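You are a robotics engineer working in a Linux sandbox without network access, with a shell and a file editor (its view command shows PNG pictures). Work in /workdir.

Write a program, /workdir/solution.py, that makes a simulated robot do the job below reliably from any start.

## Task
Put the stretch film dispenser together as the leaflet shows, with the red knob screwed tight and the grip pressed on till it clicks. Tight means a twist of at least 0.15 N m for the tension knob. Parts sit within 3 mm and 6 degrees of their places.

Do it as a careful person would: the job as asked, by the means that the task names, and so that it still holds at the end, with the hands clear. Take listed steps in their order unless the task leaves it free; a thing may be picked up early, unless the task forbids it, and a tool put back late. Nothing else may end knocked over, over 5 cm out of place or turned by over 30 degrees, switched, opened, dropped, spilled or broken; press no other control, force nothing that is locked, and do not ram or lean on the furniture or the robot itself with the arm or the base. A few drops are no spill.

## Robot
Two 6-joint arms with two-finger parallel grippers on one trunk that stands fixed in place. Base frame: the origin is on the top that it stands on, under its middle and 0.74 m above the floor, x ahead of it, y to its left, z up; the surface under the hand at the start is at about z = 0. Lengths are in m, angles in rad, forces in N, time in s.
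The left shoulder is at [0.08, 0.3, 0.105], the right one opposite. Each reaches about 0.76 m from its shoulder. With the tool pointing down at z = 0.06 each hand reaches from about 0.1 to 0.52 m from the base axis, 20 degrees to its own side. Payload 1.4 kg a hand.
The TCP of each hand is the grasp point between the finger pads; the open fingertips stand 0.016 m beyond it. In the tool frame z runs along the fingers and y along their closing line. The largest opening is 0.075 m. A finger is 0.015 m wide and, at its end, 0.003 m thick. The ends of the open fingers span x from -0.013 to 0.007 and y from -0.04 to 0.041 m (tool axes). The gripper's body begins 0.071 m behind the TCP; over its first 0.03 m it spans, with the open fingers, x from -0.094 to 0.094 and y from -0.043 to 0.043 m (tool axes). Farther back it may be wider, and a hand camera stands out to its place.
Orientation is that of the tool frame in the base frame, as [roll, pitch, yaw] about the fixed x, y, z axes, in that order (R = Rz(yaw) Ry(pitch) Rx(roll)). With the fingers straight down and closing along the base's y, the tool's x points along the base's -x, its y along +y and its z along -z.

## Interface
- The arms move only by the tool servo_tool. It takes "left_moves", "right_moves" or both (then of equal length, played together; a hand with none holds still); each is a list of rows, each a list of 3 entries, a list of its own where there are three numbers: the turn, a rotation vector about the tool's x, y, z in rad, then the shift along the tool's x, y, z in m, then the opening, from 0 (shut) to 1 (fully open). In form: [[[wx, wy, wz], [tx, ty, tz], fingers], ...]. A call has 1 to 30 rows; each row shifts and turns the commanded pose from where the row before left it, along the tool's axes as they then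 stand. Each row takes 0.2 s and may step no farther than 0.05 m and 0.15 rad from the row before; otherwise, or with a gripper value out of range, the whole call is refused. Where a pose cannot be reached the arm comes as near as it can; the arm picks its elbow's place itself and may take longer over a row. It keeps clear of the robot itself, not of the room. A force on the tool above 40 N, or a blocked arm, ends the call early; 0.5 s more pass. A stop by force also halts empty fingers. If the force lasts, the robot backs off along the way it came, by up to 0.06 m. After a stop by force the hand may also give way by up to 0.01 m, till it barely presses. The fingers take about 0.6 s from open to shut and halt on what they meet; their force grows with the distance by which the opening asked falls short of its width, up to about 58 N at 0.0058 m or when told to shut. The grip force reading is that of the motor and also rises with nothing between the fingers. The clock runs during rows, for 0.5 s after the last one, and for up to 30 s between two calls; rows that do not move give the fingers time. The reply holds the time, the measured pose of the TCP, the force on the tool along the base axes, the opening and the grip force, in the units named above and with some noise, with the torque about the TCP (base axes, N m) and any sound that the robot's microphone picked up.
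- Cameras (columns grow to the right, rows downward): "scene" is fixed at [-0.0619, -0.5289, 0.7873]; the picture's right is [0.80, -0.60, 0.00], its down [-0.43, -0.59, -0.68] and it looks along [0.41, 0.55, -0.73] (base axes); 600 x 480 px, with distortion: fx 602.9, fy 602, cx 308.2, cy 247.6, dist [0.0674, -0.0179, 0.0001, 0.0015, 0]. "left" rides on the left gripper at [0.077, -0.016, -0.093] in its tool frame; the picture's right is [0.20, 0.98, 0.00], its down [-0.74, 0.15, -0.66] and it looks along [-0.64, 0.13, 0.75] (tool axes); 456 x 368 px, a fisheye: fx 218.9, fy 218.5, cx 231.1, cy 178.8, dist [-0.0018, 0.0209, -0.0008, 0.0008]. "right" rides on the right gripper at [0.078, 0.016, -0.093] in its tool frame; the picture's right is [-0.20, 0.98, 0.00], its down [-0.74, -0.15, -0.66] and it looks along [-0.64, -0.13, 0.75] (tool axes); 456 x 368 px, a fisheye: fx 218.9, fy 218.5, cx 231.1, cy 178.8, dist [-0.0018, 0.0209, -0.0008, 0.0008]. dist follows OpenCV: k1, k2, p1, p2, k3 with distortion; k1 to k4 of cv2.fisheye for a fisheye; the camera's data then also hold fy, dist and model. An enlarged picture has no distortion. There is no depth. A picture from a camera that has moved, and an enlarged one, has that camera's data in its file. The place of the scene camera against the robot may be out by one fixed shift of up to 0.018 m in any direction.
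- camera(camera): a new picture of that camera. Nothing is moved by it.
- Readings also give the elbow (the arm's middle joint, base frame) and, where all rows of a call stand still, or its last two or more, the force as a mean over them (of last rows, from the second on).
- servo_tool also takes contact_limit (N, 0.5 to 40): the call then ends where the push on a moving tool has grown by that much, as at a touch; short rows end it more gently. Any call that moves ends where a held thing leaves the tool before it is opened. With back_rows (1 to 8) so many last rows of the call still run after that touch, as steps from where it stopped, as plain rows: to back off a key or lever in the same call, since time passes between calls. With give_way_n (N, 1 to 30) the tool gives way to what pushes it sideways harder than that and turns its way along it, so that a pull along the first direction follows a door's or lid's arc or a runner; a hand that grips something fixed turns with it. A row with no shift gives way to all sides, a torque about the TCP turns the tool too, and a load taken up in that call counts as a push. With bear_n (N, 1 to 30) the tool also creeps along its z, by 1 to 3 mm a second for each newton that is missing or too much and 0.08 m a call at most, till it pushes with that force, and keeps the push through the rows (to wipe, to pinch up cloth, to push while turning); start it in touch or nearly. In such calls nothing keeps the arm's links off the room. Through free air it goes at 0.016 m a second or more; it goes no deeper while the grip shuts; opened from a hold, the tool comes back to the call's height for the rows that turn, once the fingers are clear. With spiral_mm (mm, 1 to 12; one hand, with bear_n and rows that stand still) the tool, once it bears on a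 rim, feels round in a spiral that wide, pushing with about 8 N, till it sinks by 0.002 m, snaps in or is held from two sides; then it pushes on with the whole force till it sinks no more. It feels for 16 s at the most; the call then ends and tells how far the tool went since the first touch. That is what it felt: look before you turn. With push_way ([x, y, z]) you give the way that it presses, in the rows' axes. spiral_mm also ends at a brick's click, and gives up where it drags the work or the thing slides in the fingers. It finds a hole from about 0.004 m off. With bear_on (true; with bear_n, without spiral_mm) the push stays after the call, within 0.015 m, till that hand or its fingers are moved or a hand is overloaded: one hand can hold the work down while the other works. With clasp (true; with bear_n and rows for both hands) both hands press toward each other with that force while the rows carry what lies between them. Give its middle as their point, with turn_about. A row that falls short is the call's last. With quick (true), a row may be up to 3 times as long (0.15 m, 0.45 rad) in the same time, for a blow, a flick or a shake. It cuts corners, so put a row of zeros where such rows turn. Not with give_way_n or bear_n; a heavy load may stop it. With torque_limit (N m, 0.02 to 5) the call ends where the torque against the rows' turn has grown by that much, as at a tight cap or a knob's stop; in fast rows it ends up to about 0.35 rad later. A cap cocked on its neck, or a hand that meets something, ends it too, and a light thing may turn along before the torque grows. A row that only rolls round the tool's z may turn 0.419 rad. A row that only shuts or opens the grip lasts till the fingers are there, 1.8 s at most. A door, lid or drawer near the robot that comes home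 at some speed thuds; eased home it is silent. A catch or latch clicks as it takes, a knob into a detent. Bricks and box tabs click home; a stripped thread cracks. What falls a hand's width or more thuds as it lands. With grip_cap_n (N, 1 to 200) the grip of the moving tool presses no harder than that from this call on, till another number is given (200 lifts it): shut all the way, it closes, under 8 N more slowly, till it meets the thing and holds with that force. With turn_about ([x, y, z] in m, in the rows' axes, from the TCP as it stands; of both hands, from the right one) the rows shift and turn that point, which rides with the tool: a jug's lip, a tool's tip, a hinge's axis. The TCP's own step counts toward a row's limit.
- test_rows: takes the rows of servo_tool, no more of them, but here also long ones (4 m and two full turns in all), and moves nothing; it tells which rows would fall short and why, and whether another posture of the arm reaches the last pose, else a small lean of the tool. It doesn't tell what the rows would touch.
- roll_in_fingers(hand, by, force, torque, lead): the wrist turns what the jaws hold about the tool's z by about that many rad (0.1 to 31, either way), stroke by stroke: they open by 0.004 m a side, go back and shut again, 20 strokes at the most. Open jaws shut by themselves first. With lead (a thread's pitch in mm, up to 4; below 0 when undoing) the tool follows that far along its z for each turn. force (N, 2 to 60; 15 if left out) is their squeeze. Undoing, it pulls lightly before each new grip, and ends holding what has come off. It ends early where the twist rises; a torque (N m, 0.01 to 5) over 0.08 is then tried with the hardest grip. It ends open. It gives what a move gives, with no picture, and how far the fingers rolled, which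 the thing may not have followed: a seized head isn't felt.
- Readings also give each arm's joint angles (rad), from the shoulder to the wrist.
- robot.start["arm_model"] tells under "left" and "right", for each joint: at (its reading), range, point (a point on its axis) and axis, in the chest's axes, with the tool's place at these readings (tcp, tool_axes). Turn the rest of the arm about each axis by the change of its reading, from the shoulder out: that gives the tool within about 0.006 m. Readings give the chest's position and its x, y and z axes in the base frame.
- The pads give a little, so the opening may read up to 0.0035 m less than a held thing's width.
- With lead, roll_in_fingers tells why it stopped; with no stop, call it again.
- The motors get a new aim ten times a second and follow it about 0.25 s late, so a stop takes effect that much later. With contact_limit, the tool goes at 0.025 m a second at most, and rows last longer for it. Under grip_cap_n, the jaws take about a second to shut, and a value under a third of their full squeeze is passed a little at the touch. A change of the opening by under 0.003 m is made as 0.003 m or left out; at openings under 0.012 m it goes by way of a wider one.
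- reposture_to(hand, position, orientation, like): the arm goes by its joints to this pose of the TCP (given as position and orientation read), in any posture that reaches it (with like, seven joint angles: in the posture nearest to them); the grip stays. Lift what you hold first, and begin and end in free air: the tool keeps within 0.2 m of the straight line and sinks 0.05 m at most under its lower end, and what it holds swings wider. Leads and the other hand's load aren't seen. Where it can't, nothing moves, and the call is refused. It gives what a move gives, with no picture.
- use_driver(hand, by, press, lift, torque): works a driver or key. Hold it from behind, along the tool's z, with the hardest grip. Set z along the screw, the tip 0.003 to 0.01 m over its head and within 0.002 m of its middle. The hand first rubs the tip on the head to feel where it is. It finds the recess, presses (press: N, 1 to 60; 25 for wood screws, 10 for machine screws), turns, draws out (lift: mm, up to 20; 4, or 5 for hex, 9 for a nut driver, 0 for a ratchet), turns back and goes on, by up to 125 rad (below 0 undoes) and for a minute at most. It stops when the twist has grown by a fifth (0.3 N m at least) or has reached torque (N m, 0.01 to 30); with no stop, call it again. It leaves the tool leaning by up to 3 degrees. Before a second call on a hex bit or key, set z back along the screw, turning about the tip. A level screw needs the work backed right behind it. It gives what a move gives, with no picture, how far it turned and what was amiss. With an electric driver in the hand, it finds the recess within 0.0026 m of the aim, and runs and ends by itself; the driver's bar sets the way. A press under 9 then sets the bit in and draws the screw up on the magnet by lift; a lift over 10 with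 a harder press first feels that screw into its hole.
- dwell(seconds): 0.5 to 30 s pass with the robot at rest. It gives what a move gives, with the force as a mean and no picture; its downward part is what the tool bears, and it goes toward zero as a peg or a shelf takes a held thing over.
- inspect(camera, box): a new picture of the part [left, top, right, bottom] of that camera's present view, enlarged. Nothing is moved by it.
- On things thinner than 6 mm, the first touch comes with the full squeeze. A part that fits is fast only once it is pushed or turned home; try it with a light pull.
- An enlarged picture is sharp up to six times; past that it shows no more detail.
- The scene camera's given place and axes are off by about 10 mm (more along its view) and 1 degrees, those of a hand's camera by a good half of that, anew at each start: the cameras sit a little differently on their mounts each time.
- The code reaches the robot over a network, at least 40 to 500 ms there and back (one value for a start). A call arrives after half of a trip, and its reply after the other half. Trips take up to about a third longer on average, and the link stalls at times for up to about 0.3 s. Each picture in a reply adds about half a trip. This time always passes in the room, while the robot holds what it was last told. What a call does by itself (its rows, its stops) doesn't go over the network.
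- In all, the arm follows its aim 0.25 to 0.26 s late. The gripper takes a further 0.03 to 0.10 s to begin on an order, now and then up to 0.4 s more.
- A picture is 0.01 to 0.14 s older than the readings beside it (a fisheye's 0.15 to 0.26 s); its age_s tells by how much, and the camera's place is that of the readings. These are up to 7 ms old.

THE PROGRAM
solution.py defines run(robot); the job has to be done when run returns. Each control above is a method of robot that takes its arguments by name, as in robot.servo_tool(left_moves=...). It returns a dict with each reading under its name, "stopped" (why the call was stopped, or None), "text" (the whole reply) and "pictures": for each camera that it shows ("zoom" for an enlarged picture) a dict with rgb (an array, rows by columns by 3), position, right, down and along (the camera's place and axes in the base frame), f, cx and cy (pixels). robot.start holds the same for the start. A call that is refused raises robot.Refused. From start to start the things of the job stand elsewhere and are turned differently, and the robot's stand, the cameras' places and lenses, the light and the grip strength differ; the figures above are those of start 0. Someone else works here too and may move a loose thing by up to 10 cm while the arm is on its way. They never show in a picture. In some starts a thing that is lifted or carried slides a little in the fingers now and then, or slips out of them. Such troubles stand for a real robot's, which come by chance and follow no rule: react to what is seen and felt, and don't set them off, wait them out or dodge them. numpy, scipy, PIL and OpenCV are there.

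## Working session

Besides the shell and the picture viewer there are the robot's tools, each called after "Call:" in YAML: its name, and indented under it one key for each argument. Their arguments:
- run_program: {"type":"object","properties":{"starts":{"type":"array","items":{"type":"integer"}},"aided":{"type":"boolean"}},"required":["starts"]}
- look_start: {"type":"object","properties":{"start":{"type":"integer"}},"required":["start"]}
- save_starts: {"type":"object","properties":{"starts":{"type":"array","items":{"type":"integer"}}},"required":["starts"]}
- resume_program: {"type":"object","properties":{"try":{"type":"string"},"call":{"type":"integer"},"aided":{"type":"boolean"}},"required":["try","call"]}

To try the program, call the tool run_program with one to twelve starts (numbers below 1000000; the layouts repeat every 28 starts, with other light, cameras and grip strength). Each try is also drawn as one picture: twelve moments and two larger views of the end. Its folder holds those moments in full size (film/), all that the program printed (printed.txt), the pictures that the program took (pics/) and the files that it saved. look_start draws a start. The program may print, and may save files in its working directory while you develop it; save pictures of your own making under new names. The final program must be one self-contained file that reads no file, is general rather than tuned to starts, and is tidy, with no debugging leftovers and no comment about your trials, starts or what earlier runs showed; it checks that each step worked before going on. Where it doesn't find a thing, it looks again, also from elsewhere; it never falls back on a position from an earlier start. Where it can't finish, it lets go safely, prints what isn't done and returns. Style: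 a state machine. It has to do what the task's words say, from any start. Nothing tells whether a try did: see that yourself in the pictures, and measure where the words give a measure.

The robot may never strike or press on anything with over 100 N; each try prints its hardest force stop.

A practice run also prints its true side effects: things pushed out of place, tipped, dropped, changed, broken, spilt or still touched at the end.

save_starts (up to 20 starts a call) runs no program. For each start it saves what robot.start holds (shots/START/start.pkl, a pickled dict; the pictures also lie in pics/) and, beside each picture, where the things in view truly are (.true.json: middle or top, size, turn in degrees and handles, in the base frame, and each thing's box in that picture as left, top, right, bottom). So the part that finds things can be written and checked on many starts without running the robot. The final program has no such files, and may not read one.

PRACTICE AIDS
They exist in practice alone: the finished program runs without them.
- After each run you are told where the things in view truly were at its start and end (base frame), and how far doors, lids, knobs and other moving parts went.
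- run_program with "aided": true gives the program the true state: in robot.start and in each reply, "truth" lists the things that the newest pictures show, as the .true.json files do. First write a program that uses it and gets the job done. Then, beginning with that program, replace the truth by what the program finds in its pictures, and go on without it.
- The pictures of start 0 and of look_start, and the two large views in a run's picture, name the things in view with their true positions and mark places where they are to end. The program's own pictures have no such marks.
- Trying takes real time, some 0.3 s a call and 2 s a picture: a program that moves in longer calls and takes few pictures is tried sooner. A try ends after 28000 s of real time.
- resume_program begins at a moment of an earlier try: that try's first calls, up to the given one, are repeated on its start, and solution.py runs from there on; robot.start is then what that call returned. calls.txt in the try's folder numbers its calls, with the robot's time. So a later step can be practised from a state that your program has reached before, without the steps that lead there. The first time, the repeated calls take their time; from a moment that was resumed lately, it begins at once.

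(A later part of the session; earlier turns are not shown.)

Call:
run_program:
  starts: [1001,2468,5310,7777,12345,31415,54321,98765,246810,500003,777001,999983]
  aided: false

```text
start 1001: the program ran to its end; ended at 944 s after 525 calls; force stops 0; side effects: none; picture: runs/033_start1001/film.png
truly, at the start (base frame, m): brake disc middle [0.295, 0.016, 0.017], turned 68.0 degrees; black core plug middle [0.325, 0.4, 0.026], turned -90.0 degrees; stretch film roll middle [0.402, 0.448, 0.062], turned -172.0 degrees; orange core plug middle [0.451, -0.196, 0.027], turned -177.0 degrees; thrust collar middle [0.438, -0.074, 0.017], turned 11.0 degrees; tension knob middle [0.352, -0.237, 0.025], turned -124.0 degrees; rubber grip middle [0.441, -0.286, 0.029], turned 58.0 degrees; dispenser frame middle [0.325, 0.165, 0.09], turned -180.0 degrees; orange t-shirt middle [0.597, -0.297, 0.04], its own corners (two of the hem, then the upper outer ends) [[0.553, -0.304, 0.006], [0.598, -0.305, 0.005], [0.652, -0.375, 0.005], [0.584, -0.187, 0.005]], the middle of its top edge [0.644, -0.282, 0.006], 19% lying open; white clothes tub middle [0.599, -0.29, 0.038], turned -90.0 degrees; grey work board middle [0.325, 0.1, 0.009], turned -90.0 degrees; leaflet middle [0.599, 0.13, 0.133], turned -90.0 degrees; bundle of card pads middle [0.606, 0.62, 0.014], turned -87.0 degrees
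truly, at the end (base frame, m): brake disc middle [0.368, 0.165, 0.024], turned 99.0 degrees; black core plug middle [0.368, 0.165, 0.042], turned -129.0 degrees; stretch film roll middle [0.369, 0.165, 0.085], turned 146.0 degrees; orange core plug middle [0.368, 0.165, 0.129], turned -84.0 degrees; thrust collar middle [0.369, 0.165, 0.148], turned 24.0 degrees; tension knob middle [0.368, 0.165, 0.165], turned -78.0 degrees; rubber grip middle [0.27, 0.166, 0.075], turned -161.0 degrees; dispenser frame middle [0.326, 0.165, 0.09], turned 179.0 degrees; orange t-shirt middle [0.597, -0.297, 0.04], its own corners (two of the hem, then the upper outer ends) [[0.553, -0.304, 0.006], [0.598, -0.305, 0.005], [0.652, -0.375, 0.005], [0.584, -0.187, 0.005]], the middle of its top edge [0.644, -0.282, 0.006], 19% lying open; grey work board middle [0.325, 0.1, 0.009], turned -90.0 degrees; white clothes tub middle [0.599, -0.29, 0.038], turned -90.0 degrees
The dispenser is put together.

start 2468: the program ran to its end; ended at 944 s after 537 calls; force stops 0; side effects: none; picture: runs/033_start2468/film.png
truly, at the start (base frame, m): brake disc middle [0.405, 0.035, 0.017], turned -71.0 degrees; black core plug middle [0.325, 0.35, 0.026], turned -90.0 degrees; stretch film roll middle [0.443, 0.316, 0.062], turned 26.0 degrees; orange core plug middle [0.449, -0.182, 0.027], turned -132.0 degrees; thrust collar middle [0.339, 0.014, 0.017], turned -127.0 degrees; tension knob middle [0.42, -0.331, 0.025], turned -180.0 degrees; rubber grip middle [0.312, -0.291, 0.029], turned 15.0 degrees; dispenser frame middle [0.325, 0.115, 0.09], turned -180.0 degrees; orange t-shirt middle [0.597, -0.347, 0.04], its own corners (two of the hem, then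 the upper outer ends) [[0.553, -0.354, 0.006], [0.598, -0.355, 0.005], [0.652, -0.425, 0.005], [0.584, -0.237, 0.005]], the middle of its top edge [0.644, -0.332, 0.006], 19% lying open; white clothes tub middle [0.599, -0.34, 0.038], turned -90.0 degrees; grey work board middle [0.325, 0.05, 0.009], turned -90.0 degrees; leaflet middle [0.599, 0.08, 0.133], turned -90.0 degrees; bundle of card pads middle [0.606, 0.57, 0.014], turned -87.0 degrees
truly, at the end (base frame, m): brake disc middle [0.367, 0.115, 0.024], turned -138.0 degrees; black core plug middle [0.367, 0.115, 0.042], turned -133.0 degrees; stretch film roll middle [0.367, 0.115, 0.085], turned -18.0 degrees; orange core plug middle [0.367, 0.114, 0.129], turned -77.0 degrees; thrust collar middle [0.368, 0.114, 0.148], turned -76.0 degrees; tension knob middle [0.367, 0.114, 0.165], turned -142.0 degrees; rubber grip middle [0.269, 0.116, 0.075], turned -169.0 degrees; dispenser frame middle [0.325, 0.115, 0.09], turned 179.0 degrees; orange t-shirt middle [0.597, -0.347, 0.04], its own corners (two of the hem, then the upper outer ends) [[0.553, -0.354, 0.006], [0.598, -0.355, 0.005], [0.652, -0.425, 0.005], [0.584, -0.237, 0.005]], the middle of its top edge [0.644, -0.332, 0.006], 19% lying open; white clothes tub middle [0.599, -0.34, 0.038], turned -90.0 degrees; grey work board middle [0.325, 0.05, 0.009], turned -90.0 degrees; bundle of card pads middle [0.606, 0.57, 0.014], turned -87.0 degrees
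The dispenser is put together.

start 5310: the program ran to its end; ended at 951 s after 524 calls; force stops 0; side effects: none; picture: runs/033_start5310/film.png
truly, at the start (base frame, m): brake disc middle [0.454, 0.128, 0.017], turned -18.0 degrees; black core plug middle [0.39, 0.392, 0.026], turned 2.0 degrees; stretch film roll middle [0.421, 0.293, 0.062], turned 100.0 degrees; orange core plug middle [0.446, -0.186, 0.027], turned -135.0 degrees; thrust collar middle [0.426, 0.042, 0.017], turned -111.0 degrees; tension knob middle [0.369, -0.179, 0.025], turned 12.0 degrees; rubber grip middle [0.385, -0.324, 0.029], turned -34.0 degrees; dispenser frame middle [0.325, 0.115, 0.09], turned -180.0 degrees; orange t-shirt middle [0.597, -0.347, 0.04], its own corners (two of the hem, then the upper outer ends) [[0.553, -0.354, 0.006], [0.598, -0.355, 0.005], [0.652, -0.425, 0.005], [0.584, -0.237, 0.005]], the middle of its top edge [0.644, -0.332, 0.006], 19% lying open; white clothes tub middle [0.599, -0.34, 0.038], turned -90.0 degrees; grey work board middle [0.325, 0.05, 0.009], turned -90.0 degrees; leaflet middle [0.599, 0.08, 0.133], turned -90.0 degrees; bundle of card pads middle [0.606, 0.57, 0.014], turned -87.0 degrees
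truly, at the end (base frame, m): brake disc middle [0.367, 0.115, 0.024], turned -51.0 degrees; black core plug middle [0.367, 0.115, 0.042], turned -45.0 degrees; stretch film roll middle [0.367, 0.115, 0.085], turned 10.0 degrees; orange core plug middle [0.367, 0.115, 0.129], turned -100.0 degrees; thrust collar middle [0.367, 0.114, 0.148], turned -143.0 degrees; tension knob middle [0.367, 0.115, 0.165], turned -20.0 degrees; rubber grip middle [0.269, 0.116, 0.075], turned -161.0 degrees; dispenser frame middle [0.325, 0.115, 0.09], turned 179.0 degrees; orange t-shirt middle [0.597, -0.347, 0.04], its own corners (two of the hem, then the upper outer ends) [[0.553, -0.354, 0.006], [0.598, -0.355, 0.005], [0.652, -0.425, 0.005], [0.584, -0.237, 0.005]], the middle of its top edge [0.644, -0.332, 0.006], 19% lying open; white clothes tub middle [0.599, -0.34, 0.038], turned -90.0 degrees; grey work board middle [0.325, 0.05, 0.009], turned -90.0 degrees
Setback: the brake disc is not in the hand
The dispenser is put together.

start 7777: the program ran to its end; ended at 887 s after 523 calls; force stops 0; side effects: none; picture: runs/033_start7777/film.png
truly, at the start (base frame, m): brake disc middle [0.295, 0.016, 0.017], turned 68.0 degrees; black core plug middle [0.325, 0.4, 0.026], turned -90.0 degrees; stretch film roll middle [0.402, 0.448, 0.062], turned -172.0 degrees; orange core plug middle [0.451, -0.196, 0.027], turned -177.0 degrees; thrust collar middle [0.438, -0.074, 0.017], turned 11.0 degrees; tension knob middle [0.352, -0.237, 0.025], turned -124.0 degrees; rubber grip middle [0.441, -0.286, 0.029], turned 58.0 degrees; dispenser frame middle [0.325, 0.165, 0.09], turned -180.0 degrees; orange t-shirt middle [0.597, -0.297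, 0.04], its own corners (two of the hem, then the upper outer ends) [[0.553, -0.304, 0.006], [0.598, -0.305, 0.005], [0.652, -0.375, 0.005], [0.584, -0.187, 0.005]], the middle of its top edge [0.644, -0.282, 0.006], 19% lying open; white clothes tub middle [0.599, -0.29, 0.038], turned -90.0 degrees; grey work board middle [0.325, 0.1, 0.009], turned -90.0 degrees; leaflet middle [0.599, 0.13, 0.133], turned -90.0 degrees; bundle of card pads middle [0.606, 0.62, 0.014], turned -87.0 degrees
truly, at the end (base frame, m): brake disc middle [0.367, 0.165, 0.024], turned 92.0 degrees; black core plug middle [0.367, 0.165, 0.042], turned -143.0 degrees; stretch film roll middle [0.367, 0.165, 0.085], turned 148.0 degrees; orange core plug middle [0.367, 0.165, 0.129], turned -57.0 degrees; thrust collar middle [0.368, 0.165, 0.148], turned 30.0 degrees; tension knob middle [0.367, 0.165, 0.165], turned -72.0 degrees; rubber grip middle [0.269, 0.166, 0.075], turned -160.0 degrees; dispenser frame middle [0.325, 0.165, 0.09], turned 179.0 degrees; orange t-shirt middle [0.597, -0.297, 0.04], its own corners (two of the hem, then the upper outer ends) [[0.553, -0.304, 0.006], [0.598, -0.305, 0.005], [0.652, -0.375, 0.005], [0.584, -0.187, 0.005]], the middle of its top edge [0.644, -0.282, 0.006], 19% lying open; grey work board middle [0.325, 0.1, 0.009], turned -90.0 degrees; white clothes tub middle [0.599, -0.29, 0.038], turned -90.0 degrees
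The dispenser is put together.

start 12345: the program ran to its end; ended at 858 s after 519 calls; force stops 0; side effects: none; picture: runs/033_start12345/film.png
truly, at the start (base frame, m): brake disc middle [0.302, 0.034, 0.017], turned -8.0 degrees; black core plug middle [0.325, 0.35, 0.026], turned -90.0 degrees; stretch film roll middle [0.429, 0.315, 0.062], turned -106.0 degrees; orange core plug middle [0.462, -0.201, 0.027], turned -87.0 degrees; thrust collar middle [0.442, -0.098, 0.017], turned 161.0 degrees; tension knob middle [0.372, -0.258, 0.025], turned 82.0 degrees; rubber grip middle [0.303, -0.213, 0.029], turned -15.0 degrees; dispenser frame middle [0.325, 0.115, 0.09], turned -180.0 degrees; orange t-shirt middle [0.604, -0.308, 0.04], its own corners (two of the hem, then the upper outer ends) [[0.56, -0.314, 0.006], [0.605, -0.315, 0.005], [0.659, -0.385, 0.005], [0.591, -0.198, 0.005]], the middle of its top edge [0.65, -0.292, 0.006], 19% lying open; white clothes tub middle [0.605, -0.3, 0.038], turned -90.0 degrees; grey work board middle [0.325, 0.05, 0.009], turned -90.0 degrees; leaflet middle [0.599, 0.08, 0.133], turned -90.0 degrees; bundle of card pads middle [0.606, 0.57, 0.014], turned -87.0 degrees
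truly, at the end (base frame, m): brake disc middle [0.368, 0.114, 0.024], turned -80.0 degrees; black core plug middle [0.367, 0.115, 0.042], turned -143.0 degrees; stretch film roll middle [0.367, 0.114, 0.085], turned -142.0 degrees; orange core plug middle [0.367, 0.115, 0.129], turned -3.0 degrees; thrust collar middle [0.368, 0.113, 0.148], turned 170.0 degrees; tension knob middle [0.367, 0.114, 0.165], turned 157.0 degrees; rubber grip middle [0.269, 0.116, 0.075], turned -159.0 degrees; dispenser frame middle [0.325, 0.115, 0.09], turned 179.0 degrees; orange t-shirt middle [0.604, -0.308, 0.04], its own corners (two of the hem, then the upper outer ends) [[0.56, -0.314, 0.006], [0.605, -0.315, 0.005], [0.659, -0.385, 0.005], [0.591, -0.198, 0.005]], the middle of its top edge [0.65, -0.292, 0.006], 19% lying open; white clothes tub middle [0.605, -0.3, 0.038], turned -90.0 degrees; grey work board middle [0.325, 0.05, 0.009], turned -90.0 degrees; bundle of card pads middle [0.606, 0.57, 0.014], turned -87.0 degrees
The dispenser is put together.

start 31415: the program ran to its end; ended at 874 s after 513 calls; force stops 0; side effects: none; picture: runs/033_start31415/film.png
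truly, at the start (base frame, m): brake disc middle [0.383, 0.321, 0.017], turned 17.0 degrees; black core plug middle [0.325, 0.45, 0.026], turned -90.0 degrees; stretch film roll middle [0.427, 0.445, 0.062], turned 133.0 degrees; orange core plug middle [0.446, -0.25, 0.027], turned -150.0 degrees; thrust collar middle [0.414, 0.0, 0.017], turned -18.0 degrees; tension knob middle [0.321, -0.19, 0.025], turned 24.0 degrees; rubber grip middle [0.471, -0.154, 0.029], turned -92.0 degrees; orange t-shirt middle [0.597, -0.247, 0.04], its own corners (two of the hem, then the upper outer ends) [[0.553, -0.254, 0.006], [0.598, -0.255, 0.005], [0.652, -0.325, 0.005], [0.584, -0.137, 0.005]], the middle of its top edge [0.644, -0.232, 0.006], 19% lying open; white clothes tub middle [0.599, -0.24, 0.038], turned -90.0 degrees; bundle of card pads middle [0.606, 0.67, 0.014], turned -87.0 degrees; dispenser frame middle [0.325, 0.215, 0.09], turned -180.0 degrees
truly, at the end (base frame, m): brake disc middle [0.366, 0.215, 0.024], turned -17.0 degrees; black core plug middle [0.367, 0.215, 0.042], turned -137.0 degrees; stretch film roll middle [0.368, 0.215, 0.085], turned 101.0 degrees; orange core plug middle [0.367, 0.215, 0.129], turned -68.0 degrees; thrust collar middle [0.368, 0.215, 0.148], turned 1.0 degrees; tension knob middle [0.367, 0.215, 0.165], turned -5.0 degrees; rubber grip middle [0.269, 0.216, 0.075], turned -71.0 degrees; dispenser frame middle [0.325, 0.215, 0.09], turned 179.0 degrees; grey work board middle [0.325, 0.15, 0.009], turned -90.0 degrees; leaflet middle [0.599, 0.18, 0.133], turned -90.0 degrees; orange t-shirt middle [0.597, -0.247, 0.04], its own corners (two of the hem, then the upper outer ends) [[0.553, -0.254, 0.006], [0.598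, -0.255, 0.005], [0.652, -0.325, 0.005], [0.584, -0.137, 0.005]], the middle of its top edge [0.644, -0.232, 0.006], 19% lying open; white clothes tub middle [0.599, -0.24, 0.038], turned -90.0 degrees
Setback: the brake disc was not seen where it had been
The dispenser is put together.

start 54321: the program ran to its end; ended at 896 s after 532 calls; force stops 0; side effects: none; picture: runs/033_start54321/film.png
truly, at the start (base frame, m): brake disc middle [0.448, 0.207, 0.017], turned -178.0 degrees; black core plug middle [0.381, 0.43, 0.026], turned -124.0 degrees; stretch film roll middle [0.425, 0.32, 0.062], turned 7.0 degrees; orange core plug middle [0.459, -0.227, 0.027], turned 0.0 degrees; thrust collar middle [0.461, -0.022, 0.017], turned -99.0 degrees; tension knob middle [0.295, -0.28, 0.025], turned 61.0 degrees; rubber grip middle [0.445, -0.493, 0.017], turned -94.0 degrees; orange t-shirt middle [0.602, -0.355, 0.04], its own corners (two of the hem, then the upper outer ends) [[0.558, -0.361, 0.006], [0.603, -0.363, 0.005], [0.657, -0.433, 0.005], [0.589, -0.245, 0.005]], the middle of its top edge [0.649, -0.34, 0.006], 19% lying open; white clothes tub middle [0.604, -0.348, 0.038], turned -90.0 degrees; grey work board middle [0.325, 0.05, 0.009], turned -90.0 degrees; bundle of card pads middle [0.606, 0.57, 0.014], turned -87.0 degrees; dispenser frame middle [0.325, 0.115, 0.09], turned -180.0 degrees; leaflet middle [0.599, 0.08, 0.133], turned -90.0 degrees
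truly, at the end (base frame, m): brake disc middle [0.367, 0.114, 0.024], turned 160.0 degrees; black core plug middle [0.367, 0.115, 0.042], turned -176.0 degrees; stretch film roll middle [0.368, 0.115, 0.085], turned -31.0 degrees; orange core plug middle [0.367, 0.115, 0.129], turned 88.0 degrees; thrust collar middle [0.368, 0.114, 0.148], turned -135.0 degrees; tension knob middle [0.367, 0.114, 0.165], turned 96.0 degrees; rubber grip middle [0.269, 0.116, 0.075], turned 137.0 degrees; dispenser frame middle [0.325, 0.115, 0.09], turned 179.0 degrees; orange t-shirt middle [0.602, -0.355, 0.04], its own corners (two of the hem, then the upper outer ends) [[0.558, -0.361, 0.006], [0.603, -0.363, 0.005], [0.657, -0.433, 0.005], [0.589, -0.245, 0.005]], the middle of its top edge [0.649, -0.34, 0.006], 19% lying open; white clothes tub middle [0.604, -0.348, 0.038], turned -90.0 degrees; grey work board middle [0.325, 0.05, 0.009], turned -90.0 degrees; bundle of card pads middle [0.606, 0.57, 0.014], turned -87.0 degrees
The dispenser is put together.

start 98765: the program ran to its end; ended at 1050 s after 528 calls; force stops 0; side effects: none; picture: runs/033_start98765/film.png
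truly, at the start (base frame, m): brake disc middle [0.437, -0.029, 0.017], turned -92.0 degrees; black core plug middle [0.325, 0.35, 0.026], turned -90.0 degrees; stretch film roll middle [0.41, 0.411, 0.062], turned 141.0 degrees; orange core plug middle [0.422, -0.352, 0.027], turned -144.0 degrees; thrust collar middle [0.368, 0.017, 0.017], turned 31.0 degrees; tension knob middle [0.29, -0.259, 0.025], turned 40.0 degrees; rubber grip middle [0.366, -0.208, 0.029], turned 60.0 degrees; dispenser frame middle [0.325, 0.115, 0.09], turned -180.0 degrees; orange t-shirt middle [0.601, -0.354, 0.04], its own corners (two of the hem, then the upper outer ends) [[0.557, -0.36, 0.006], [0.602, -0.361, 0.005], [0.656, -0.431, 0.005], [0.587, -0.243, 0.005]], the middle of its top edge [0.647, -0.338, 0.006], 19% lying open; white clothes tub middle [0.602, -0.346, 0.038], turned -90.0 degrees; grey work board middle [0.325, 0.05, 0.009], turned -90.0 degrees; leaflet middle [0.599, 0.08, 0.133], turned -90.0 degrees; bundle of card pads middle [0.606, 0.57, 0.014], turned -87.0 degrees
truly, at the end (base frame, m): black core plug middle [0.367, 0.114, 0.042], turned -137.0 degrees; stretch film roll middle [0.367, 0.114, 0.085], turned 84.0 degrees; orange core plug middle [0.367, 0.114, 0.129], turned -48.0 degrees; thrust collar middle [0.368, 0.115, 0.148], turned 43.0 degrees; tension knob middle [0.367, 0.115, 0.165], turned 36.0 degrees; rubber grip middle [0.269, 0.116, 0.075], turned -169.0 degrees; dispenser frame middle [0.325, 0.115, 0.09], turned 179.0 degrees; orange t-shirt middle [0.601, -0.354, 0.04], its own corners (two of the hem, then the upper outer ends) [[0.557, -0.36, 0.006], [0.602, -0.361, 0.005], [0.656, -0.431, 0.005], [0.587, -0.243,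 0.005]], the middle of its top edge [0.647, -0.338, 0.006], 19% lying open; white clothes tub middle [0.602, -0.346, 0.038], turned -90.0 degrees; grey work board middle [0.325, 0.05, 0.009], turned -90.0 degrees; bundle of card pads middle [0.606, 0.57, 0.014], turned -87.0 degrees
Setback: the thrust collar is not in the hand
The dispenser is put together.

start 246810: the program ran to its end; ended at 899 s after 542 calls; force stops 0; side effects: none; picture: runs/033_start246810/film.png
truly, at the start (base frame, m): brake disc middle [0.454, 0.128, 0.017], turned -18.0 degrees; black core plug middle [0.39, 0.392, 0.026], turned 2.0 degrees; stretch film roll middle [0.421, 0.293, 0.062], turned 100.0 degrees; orange core plug middle [0.446, -0.186, 0.027], turned -135.0 degrees; thrust collar middle [0.426, 0.042, 0.017], turned -111.0 degrees; tension knob middle [0.369, -0.179, 0.025], turned 12.0 degrees; rubber grip middle [0.385, -0.324, 0.029], turned -34.0 degrees; dispenser frame middle [0.325, 0.115, 0.09], turned -180.0 degrees; orange t-shirt middle [0.597, -0.347, 0.04], its own corners (two of the hem, then the upper outer ends) [[0.553, -0.354, 0.006], [0.598, -0.355, 0.005], [0.652, -0.425, 0.005], [0.584, -0.237, 0.005]], the middle of its top edge [0.644, -0.332, 0.006], 19% lying open; white clothes tub middle [0.599, -0.34, 0.038], turned -90.0 degrees; grey work board middle [0.325, 0.05, 0.009], turned -90.0 degrees; leaflet middle [0.599, 0.08, 0.133], turned -90.0 degrees; bundle of card pads middle [0.606, 0.57, 0.014], turned -87.0 degrees
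truly, at the end (base frame, m): brake disc middle [0.367, 0.115, 0.024], turned -20.0 degrees; black core plug middle [0.366, 0.115, 0.042], turned -40.0 degrees; stretch film roll middle [0.366, 0.115, 0.085], turned 66.0 degrees; orange core plug middle [0.366, 0.115, 0.129], turned -97.0 degrees; thrust collar middle [0.366, 0.114, 0.148], turned -160.0 degrees; tension knob middle [0.367, 0.115, 0.165], turned -17.0 degrees; rubber grip middle [0.269, 0.116, 0.075], turned -71.0 degrees; dispenser frame middle [0.325, 0.115, 0.09], turned 180.0 degrees; orange t-shirt middle [0.597, -0.347, 0.04], its own corners (two of the hem, then the upper outer ends) [[0.553, -0.354, 0.006], [0.598, -0.355, 0.005], [0.652, -0.425, 0.005], [0.584, -0.237, 0.005]], the middle of its top edge [0.644, -0.332, 0.006], 19% lying open; white clothes tub middle [0.599, -0.34, 0.038], turned -90.0 degrees; grey work board middle [0.325, 0.05, 0.009], turned -90.0 degrees
The dispenser is put together.

start 500003: the program ran to its end; ended at 1244 s after 653 calls; force stops 0; side effects: none; picture: runs/033_start500003/film.png
truly, at the start (base frame, m): brake disc middle [0.305, 0.2, 0.017], turned -90.0 degrees; black core plug middle [0.425, 0.353, 0.026], turned 103.0 degrees; stretch film roll middle [0.402, 0.247, 0.062], turned 158.0 degrees; orange core plug middle [0.381, -0.412, 0.027], turned -98.0 degrees; thrust collar middle [0.456, -0.178, 0.017], turned -113.0 degrees; tension knob middle [0.395, -0.254, 0.025], turned 18.0 degrees; rubber grip middle [0.394, -0.334, 0.029], turned 126.0 degrees; orange t-shirt middle [0.597, -0.397, 0.04], its own corners (two of the hem, then the upper outer ends) [[0.553, -0.404, 0.006], [0.598, -0.405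, 0.005], [0.652, -0.475, 0.005], [0.584, -0.287, 0.005]], the middle of its top edge [0.644, -0.382, 0.006], 19% lying open; white clothes tub middle [0.599, -0.39, 0.038], turned -90.0 degrees; dispenser frame middle [0.325, 0.065, 0.09], turned -180.0 degrees; grey work board middle [0.325, 0.0, 0.009], turned -90.0 degrees; bundle of card pads middle [0.606, 0.52, 0.014], turned -87.0 degrees; leaflet middle [0.599, 0.03, 0.133], turned -90.0 degrees
truly, at the end (base frame, m): black core plug middle [0.368, 0.065, 0.042], turned 65.0 degrees; stretch film roll middle [0.368, 0.064, 0.085], turned 123.0 degrees; orange core plug middle [0.368, 0.065, 0.129], turned -26.0 degrees; thrust collar middle [0.368, 0.064, 0.148], turned -57.0 degrees; tension knob middle [0.368, 0.065, 0.165], turned -78.0 degrees; rubber grip middle [0.27, 0.066, 0.075], turned -140.0 degrees; orange t-shirt middle [0.597, -0.397, 0.04], its own corners (two of the hem, then the upper outer ends) [[0.553, -0.404, 0.006], [0.598, -0.405, 0.005], [0.652, -0.475, 0.005], [0.584, -0.287, 0.005]], the middle of its top edge [0.644, -0.382, 0.006], 19% lying open; dispenser frame middle [0.326, 0.065, 0.09], turned 180.0 degrees; white clothes tub middle [0.599, -0.39, 0.038], turned -90.0 degrees; bundle of card pads middle [0.606, 0.52, 0.014], turned -87.0 degrees
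Setback: the brake disc is not in the hand
Setback: the rubber grip is not in the hand
The dispenser is put together.

start 777001: the program ran to its end; ended at 1112 s after 541 calls; force stops 0; side effects: none; picture: runs/033_start777001/film.png
truly, at the start (base frame, m): brake disc middle [0.448, 0.207, 0.017], turned -178.0 degrees; black core plug middle [0.381, 0.43, 0.026], turned -124.0 degrees; stretch film roll middle [0.425, 0.32, 0.062], turned 7.0 degrees; orange core plug middle [0.459, -0.227, 0.027], turned 0.0 degrees; thrust collar middle [0.461, -0.022, 0.017], turned -99.0 degrees; tension knob middle [0.295, -0.28, 0.025], turned 61.0 degrees; rubber grip middle [0.445, -0.493, 0.017], turned -94.0 degrees; orange t-shirt middle [0.602, -0.355, 0.04], its own corners (two of the hem, then the upper outer ends) [[0.558, -0.361, 0.006], [0.603, -0.363, 0.005], [0.657, -0.433, 0.005], [0.589, -0.245, 0.005]], the middle of its top edge [0.649, -0.34, 0.006], 19% lying open; white clothes tub middle [0.604, -0.348, 0.038], turned -90.0 degrees; grey work board middle [0.325, 0.05, 0.009], turned -90.0 degrees; bundle of card pads middle [0.606, 0.57, 0.014], turned -87.0 degrees; dispenser frame middle [0.325, 0.115, 0.09], turned -180.0 degrees; leaflet middle [0.599, 0.08, 0.133], turned -90.0 degrees
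truly, at the end (base frame, m): black core plug middle [0.367, 0.115, 0.042], turned -176.0 degrees; stretch film roll middle [0.368, 0.115, 0.085], turned -28.0 degrees; orange core plug middle [0.367, 0.114, 0.129], turned 86.0 degrees; thrust collar middle [0.368, 0.114, 0.148], turned -134.0 degrees; tension knob middle [0.367, 0.114, 0.165], turned 101.0 degrees; rubber grip middle [0.269, 0.116, 0.075], turned 137.0 degrees; dispenser frame middle [0.325, 0.115, 0.09], turned 179.0 degrees; orange t-shirt middle [0.602, -0.355, 0.04], its own corners (two of the hem, then the upper outer ends) [[0.558, -0.361, 0.006], [0.603, -0.363, 0.005], [0.657, -0.433, 0.005], [0.589, -0.245, 0.005]], the middle of its top edge [0.649, -0.34, 0.006], 19% lying open; white clothes tub middle [0.604, -0.348, 0.038], turned -90.0 degrees; grey work board middle [0.325, 0.05, 0.009], turned -90.0 degrees; bundle of card pads middle [0.606, 0.57, 0.014], turned -87.0 degrees
Setback: the brake disc was not seen where it had been
Setback: the thrust collar is not in the hand
The dispenser is put together.

start 999983: the program ran to its end; ended at 964 s after 475 calls; force stops 0; side effects: none; picture: runs/033_start999983/film.png
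truly, at the start (base frame, m): brake disc middle [0.305, 0.25, 0.017], turned -90.0 degrees; black core plug middle [0.388, 0.371, 0.026], turned -104.0 degrees; stretch film roll middle [0.415, 0.275, 0.062], turned -90.0 degrees; orange core plug middle [0.371, -0.178, 0.027], turned -176.0 degrees; thrust collar middle [0.433, -0.022, 0.017], turned 139.0 degrees; tension knob middle [0.293, -0.223, 0.025], turned 106.0 degrees; rubber grip middle [0.403, -0.369, 0.028], turned 149.0 degrees; dispenser frame middle [0.325, 0.115, 0.09], turned -180.0 degrees; orange t-shirt middle [0.597, -0.347, 0.04], its own corners (two of the hem, then the upper outer ends) [[0.553, -0.354, 0.006], [0.598, -0.355, 0.005], [0.652, -0.425, 0.005], [0.584, -0.237, 0.005]], the middle of its top edge [0.644, -0.332, 0.006], 19% lying open; white clothes tub middle [0.599, -0.34, 0.038], turned -90.0 degrees; grey work board middle [0.325, 0.05, 0.009], turned -90.0 degrees; leaflet middle [0.599, 0.08, 0.133], turned -90.0 degrees; bundle of card pads middle [0.606, 0.57, 0.014], turned -87.0 degrees
truly, at the end (base frame, m): brake disc middle [0.367, 0.115, 0.024], turned -92.0 degrees; black core plug middle [0.368, 0.114, 0.042], turned -91.0 degrees; stretch film roll middle [0.368, 0.114, 0.085], turned -110.0 degrees; orange core plug middle [0.368, 0.114, 0.129], turned -138.0 degrees; thrust collar middle [0.368, 0.113, 0.148], turned 128.0 degrees; tension knob middle [0.367, 0.114, 0.165], turned 96.0 degrees; rubber grip middle [0.269, 0.116, 0.075], turned -110.0 degrees; dispenser frame middle [0.325, 0.115, 0.09], turned 179.0 degrees; orange t-shirt middle [0.597, -0.347, 0.04], its own corners (two of the hem, then the upper outer ends) [[0.553, -0.354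, 0.006], [0.598, -0.355, 0.005], [0.652, -0.425, 0.005], [0.584, -0.237, 0.005]], the middle of its top edge [0.644, -0.332, 0.006], 19% lying open; grey work board middle [0.325, 0.05, 0.009], turned -90.0 degrees; white clothes tub middle [0.599, -0.34, 0.038], turned -90.0 degrees; bundle of card pads middle [0.606, 0.57, 0.014], turned -87.0 degrees
The dispenser is put together.
```

View /workdir/runs/033_start500003/film.png

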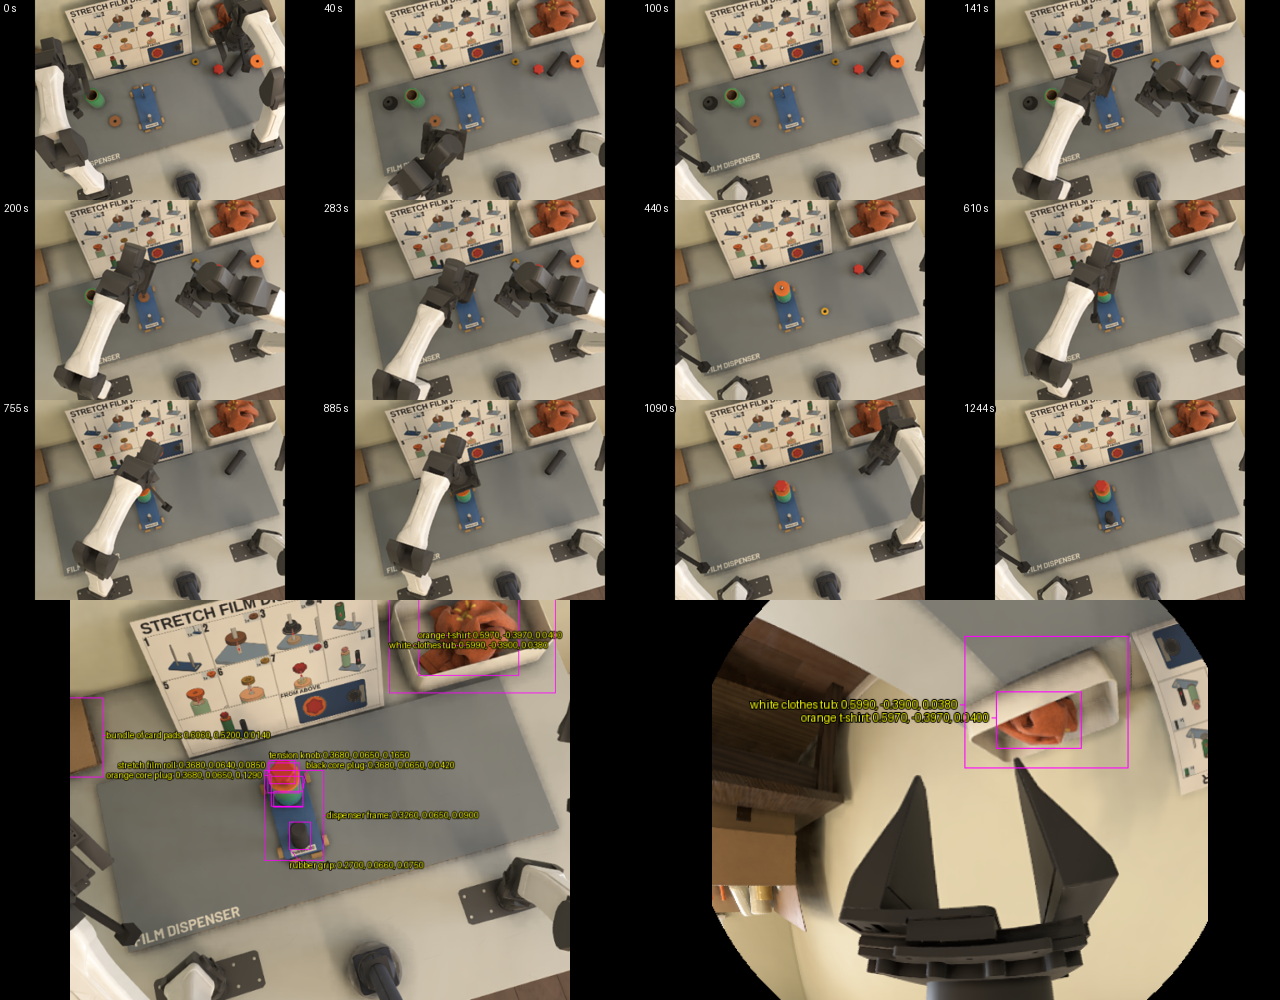

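```bash
cd /workdir && cmp solution.py runs/033_start500003/solution.py && cmp solution.py runs/032_start20/solution.py && echo "same file as tested"; cp solution.py v/solution_final.py; for p in "not in the hand" "not seen where" "too little room" "put together"; do echo "$p: $(grep -l "$p" runs/03[23]_start*/printed.txt | wc -l) tries, $(cat runs/03[23]_start*/printed.txt | grep -c "$p") times"; done
```

```text
same file as tested
not in the hand: 7 tries, 8 times
not seen where: 5 tries, 5 times
too little room: 2 tries, 2 times
put together: 20 tries, 20 times
```

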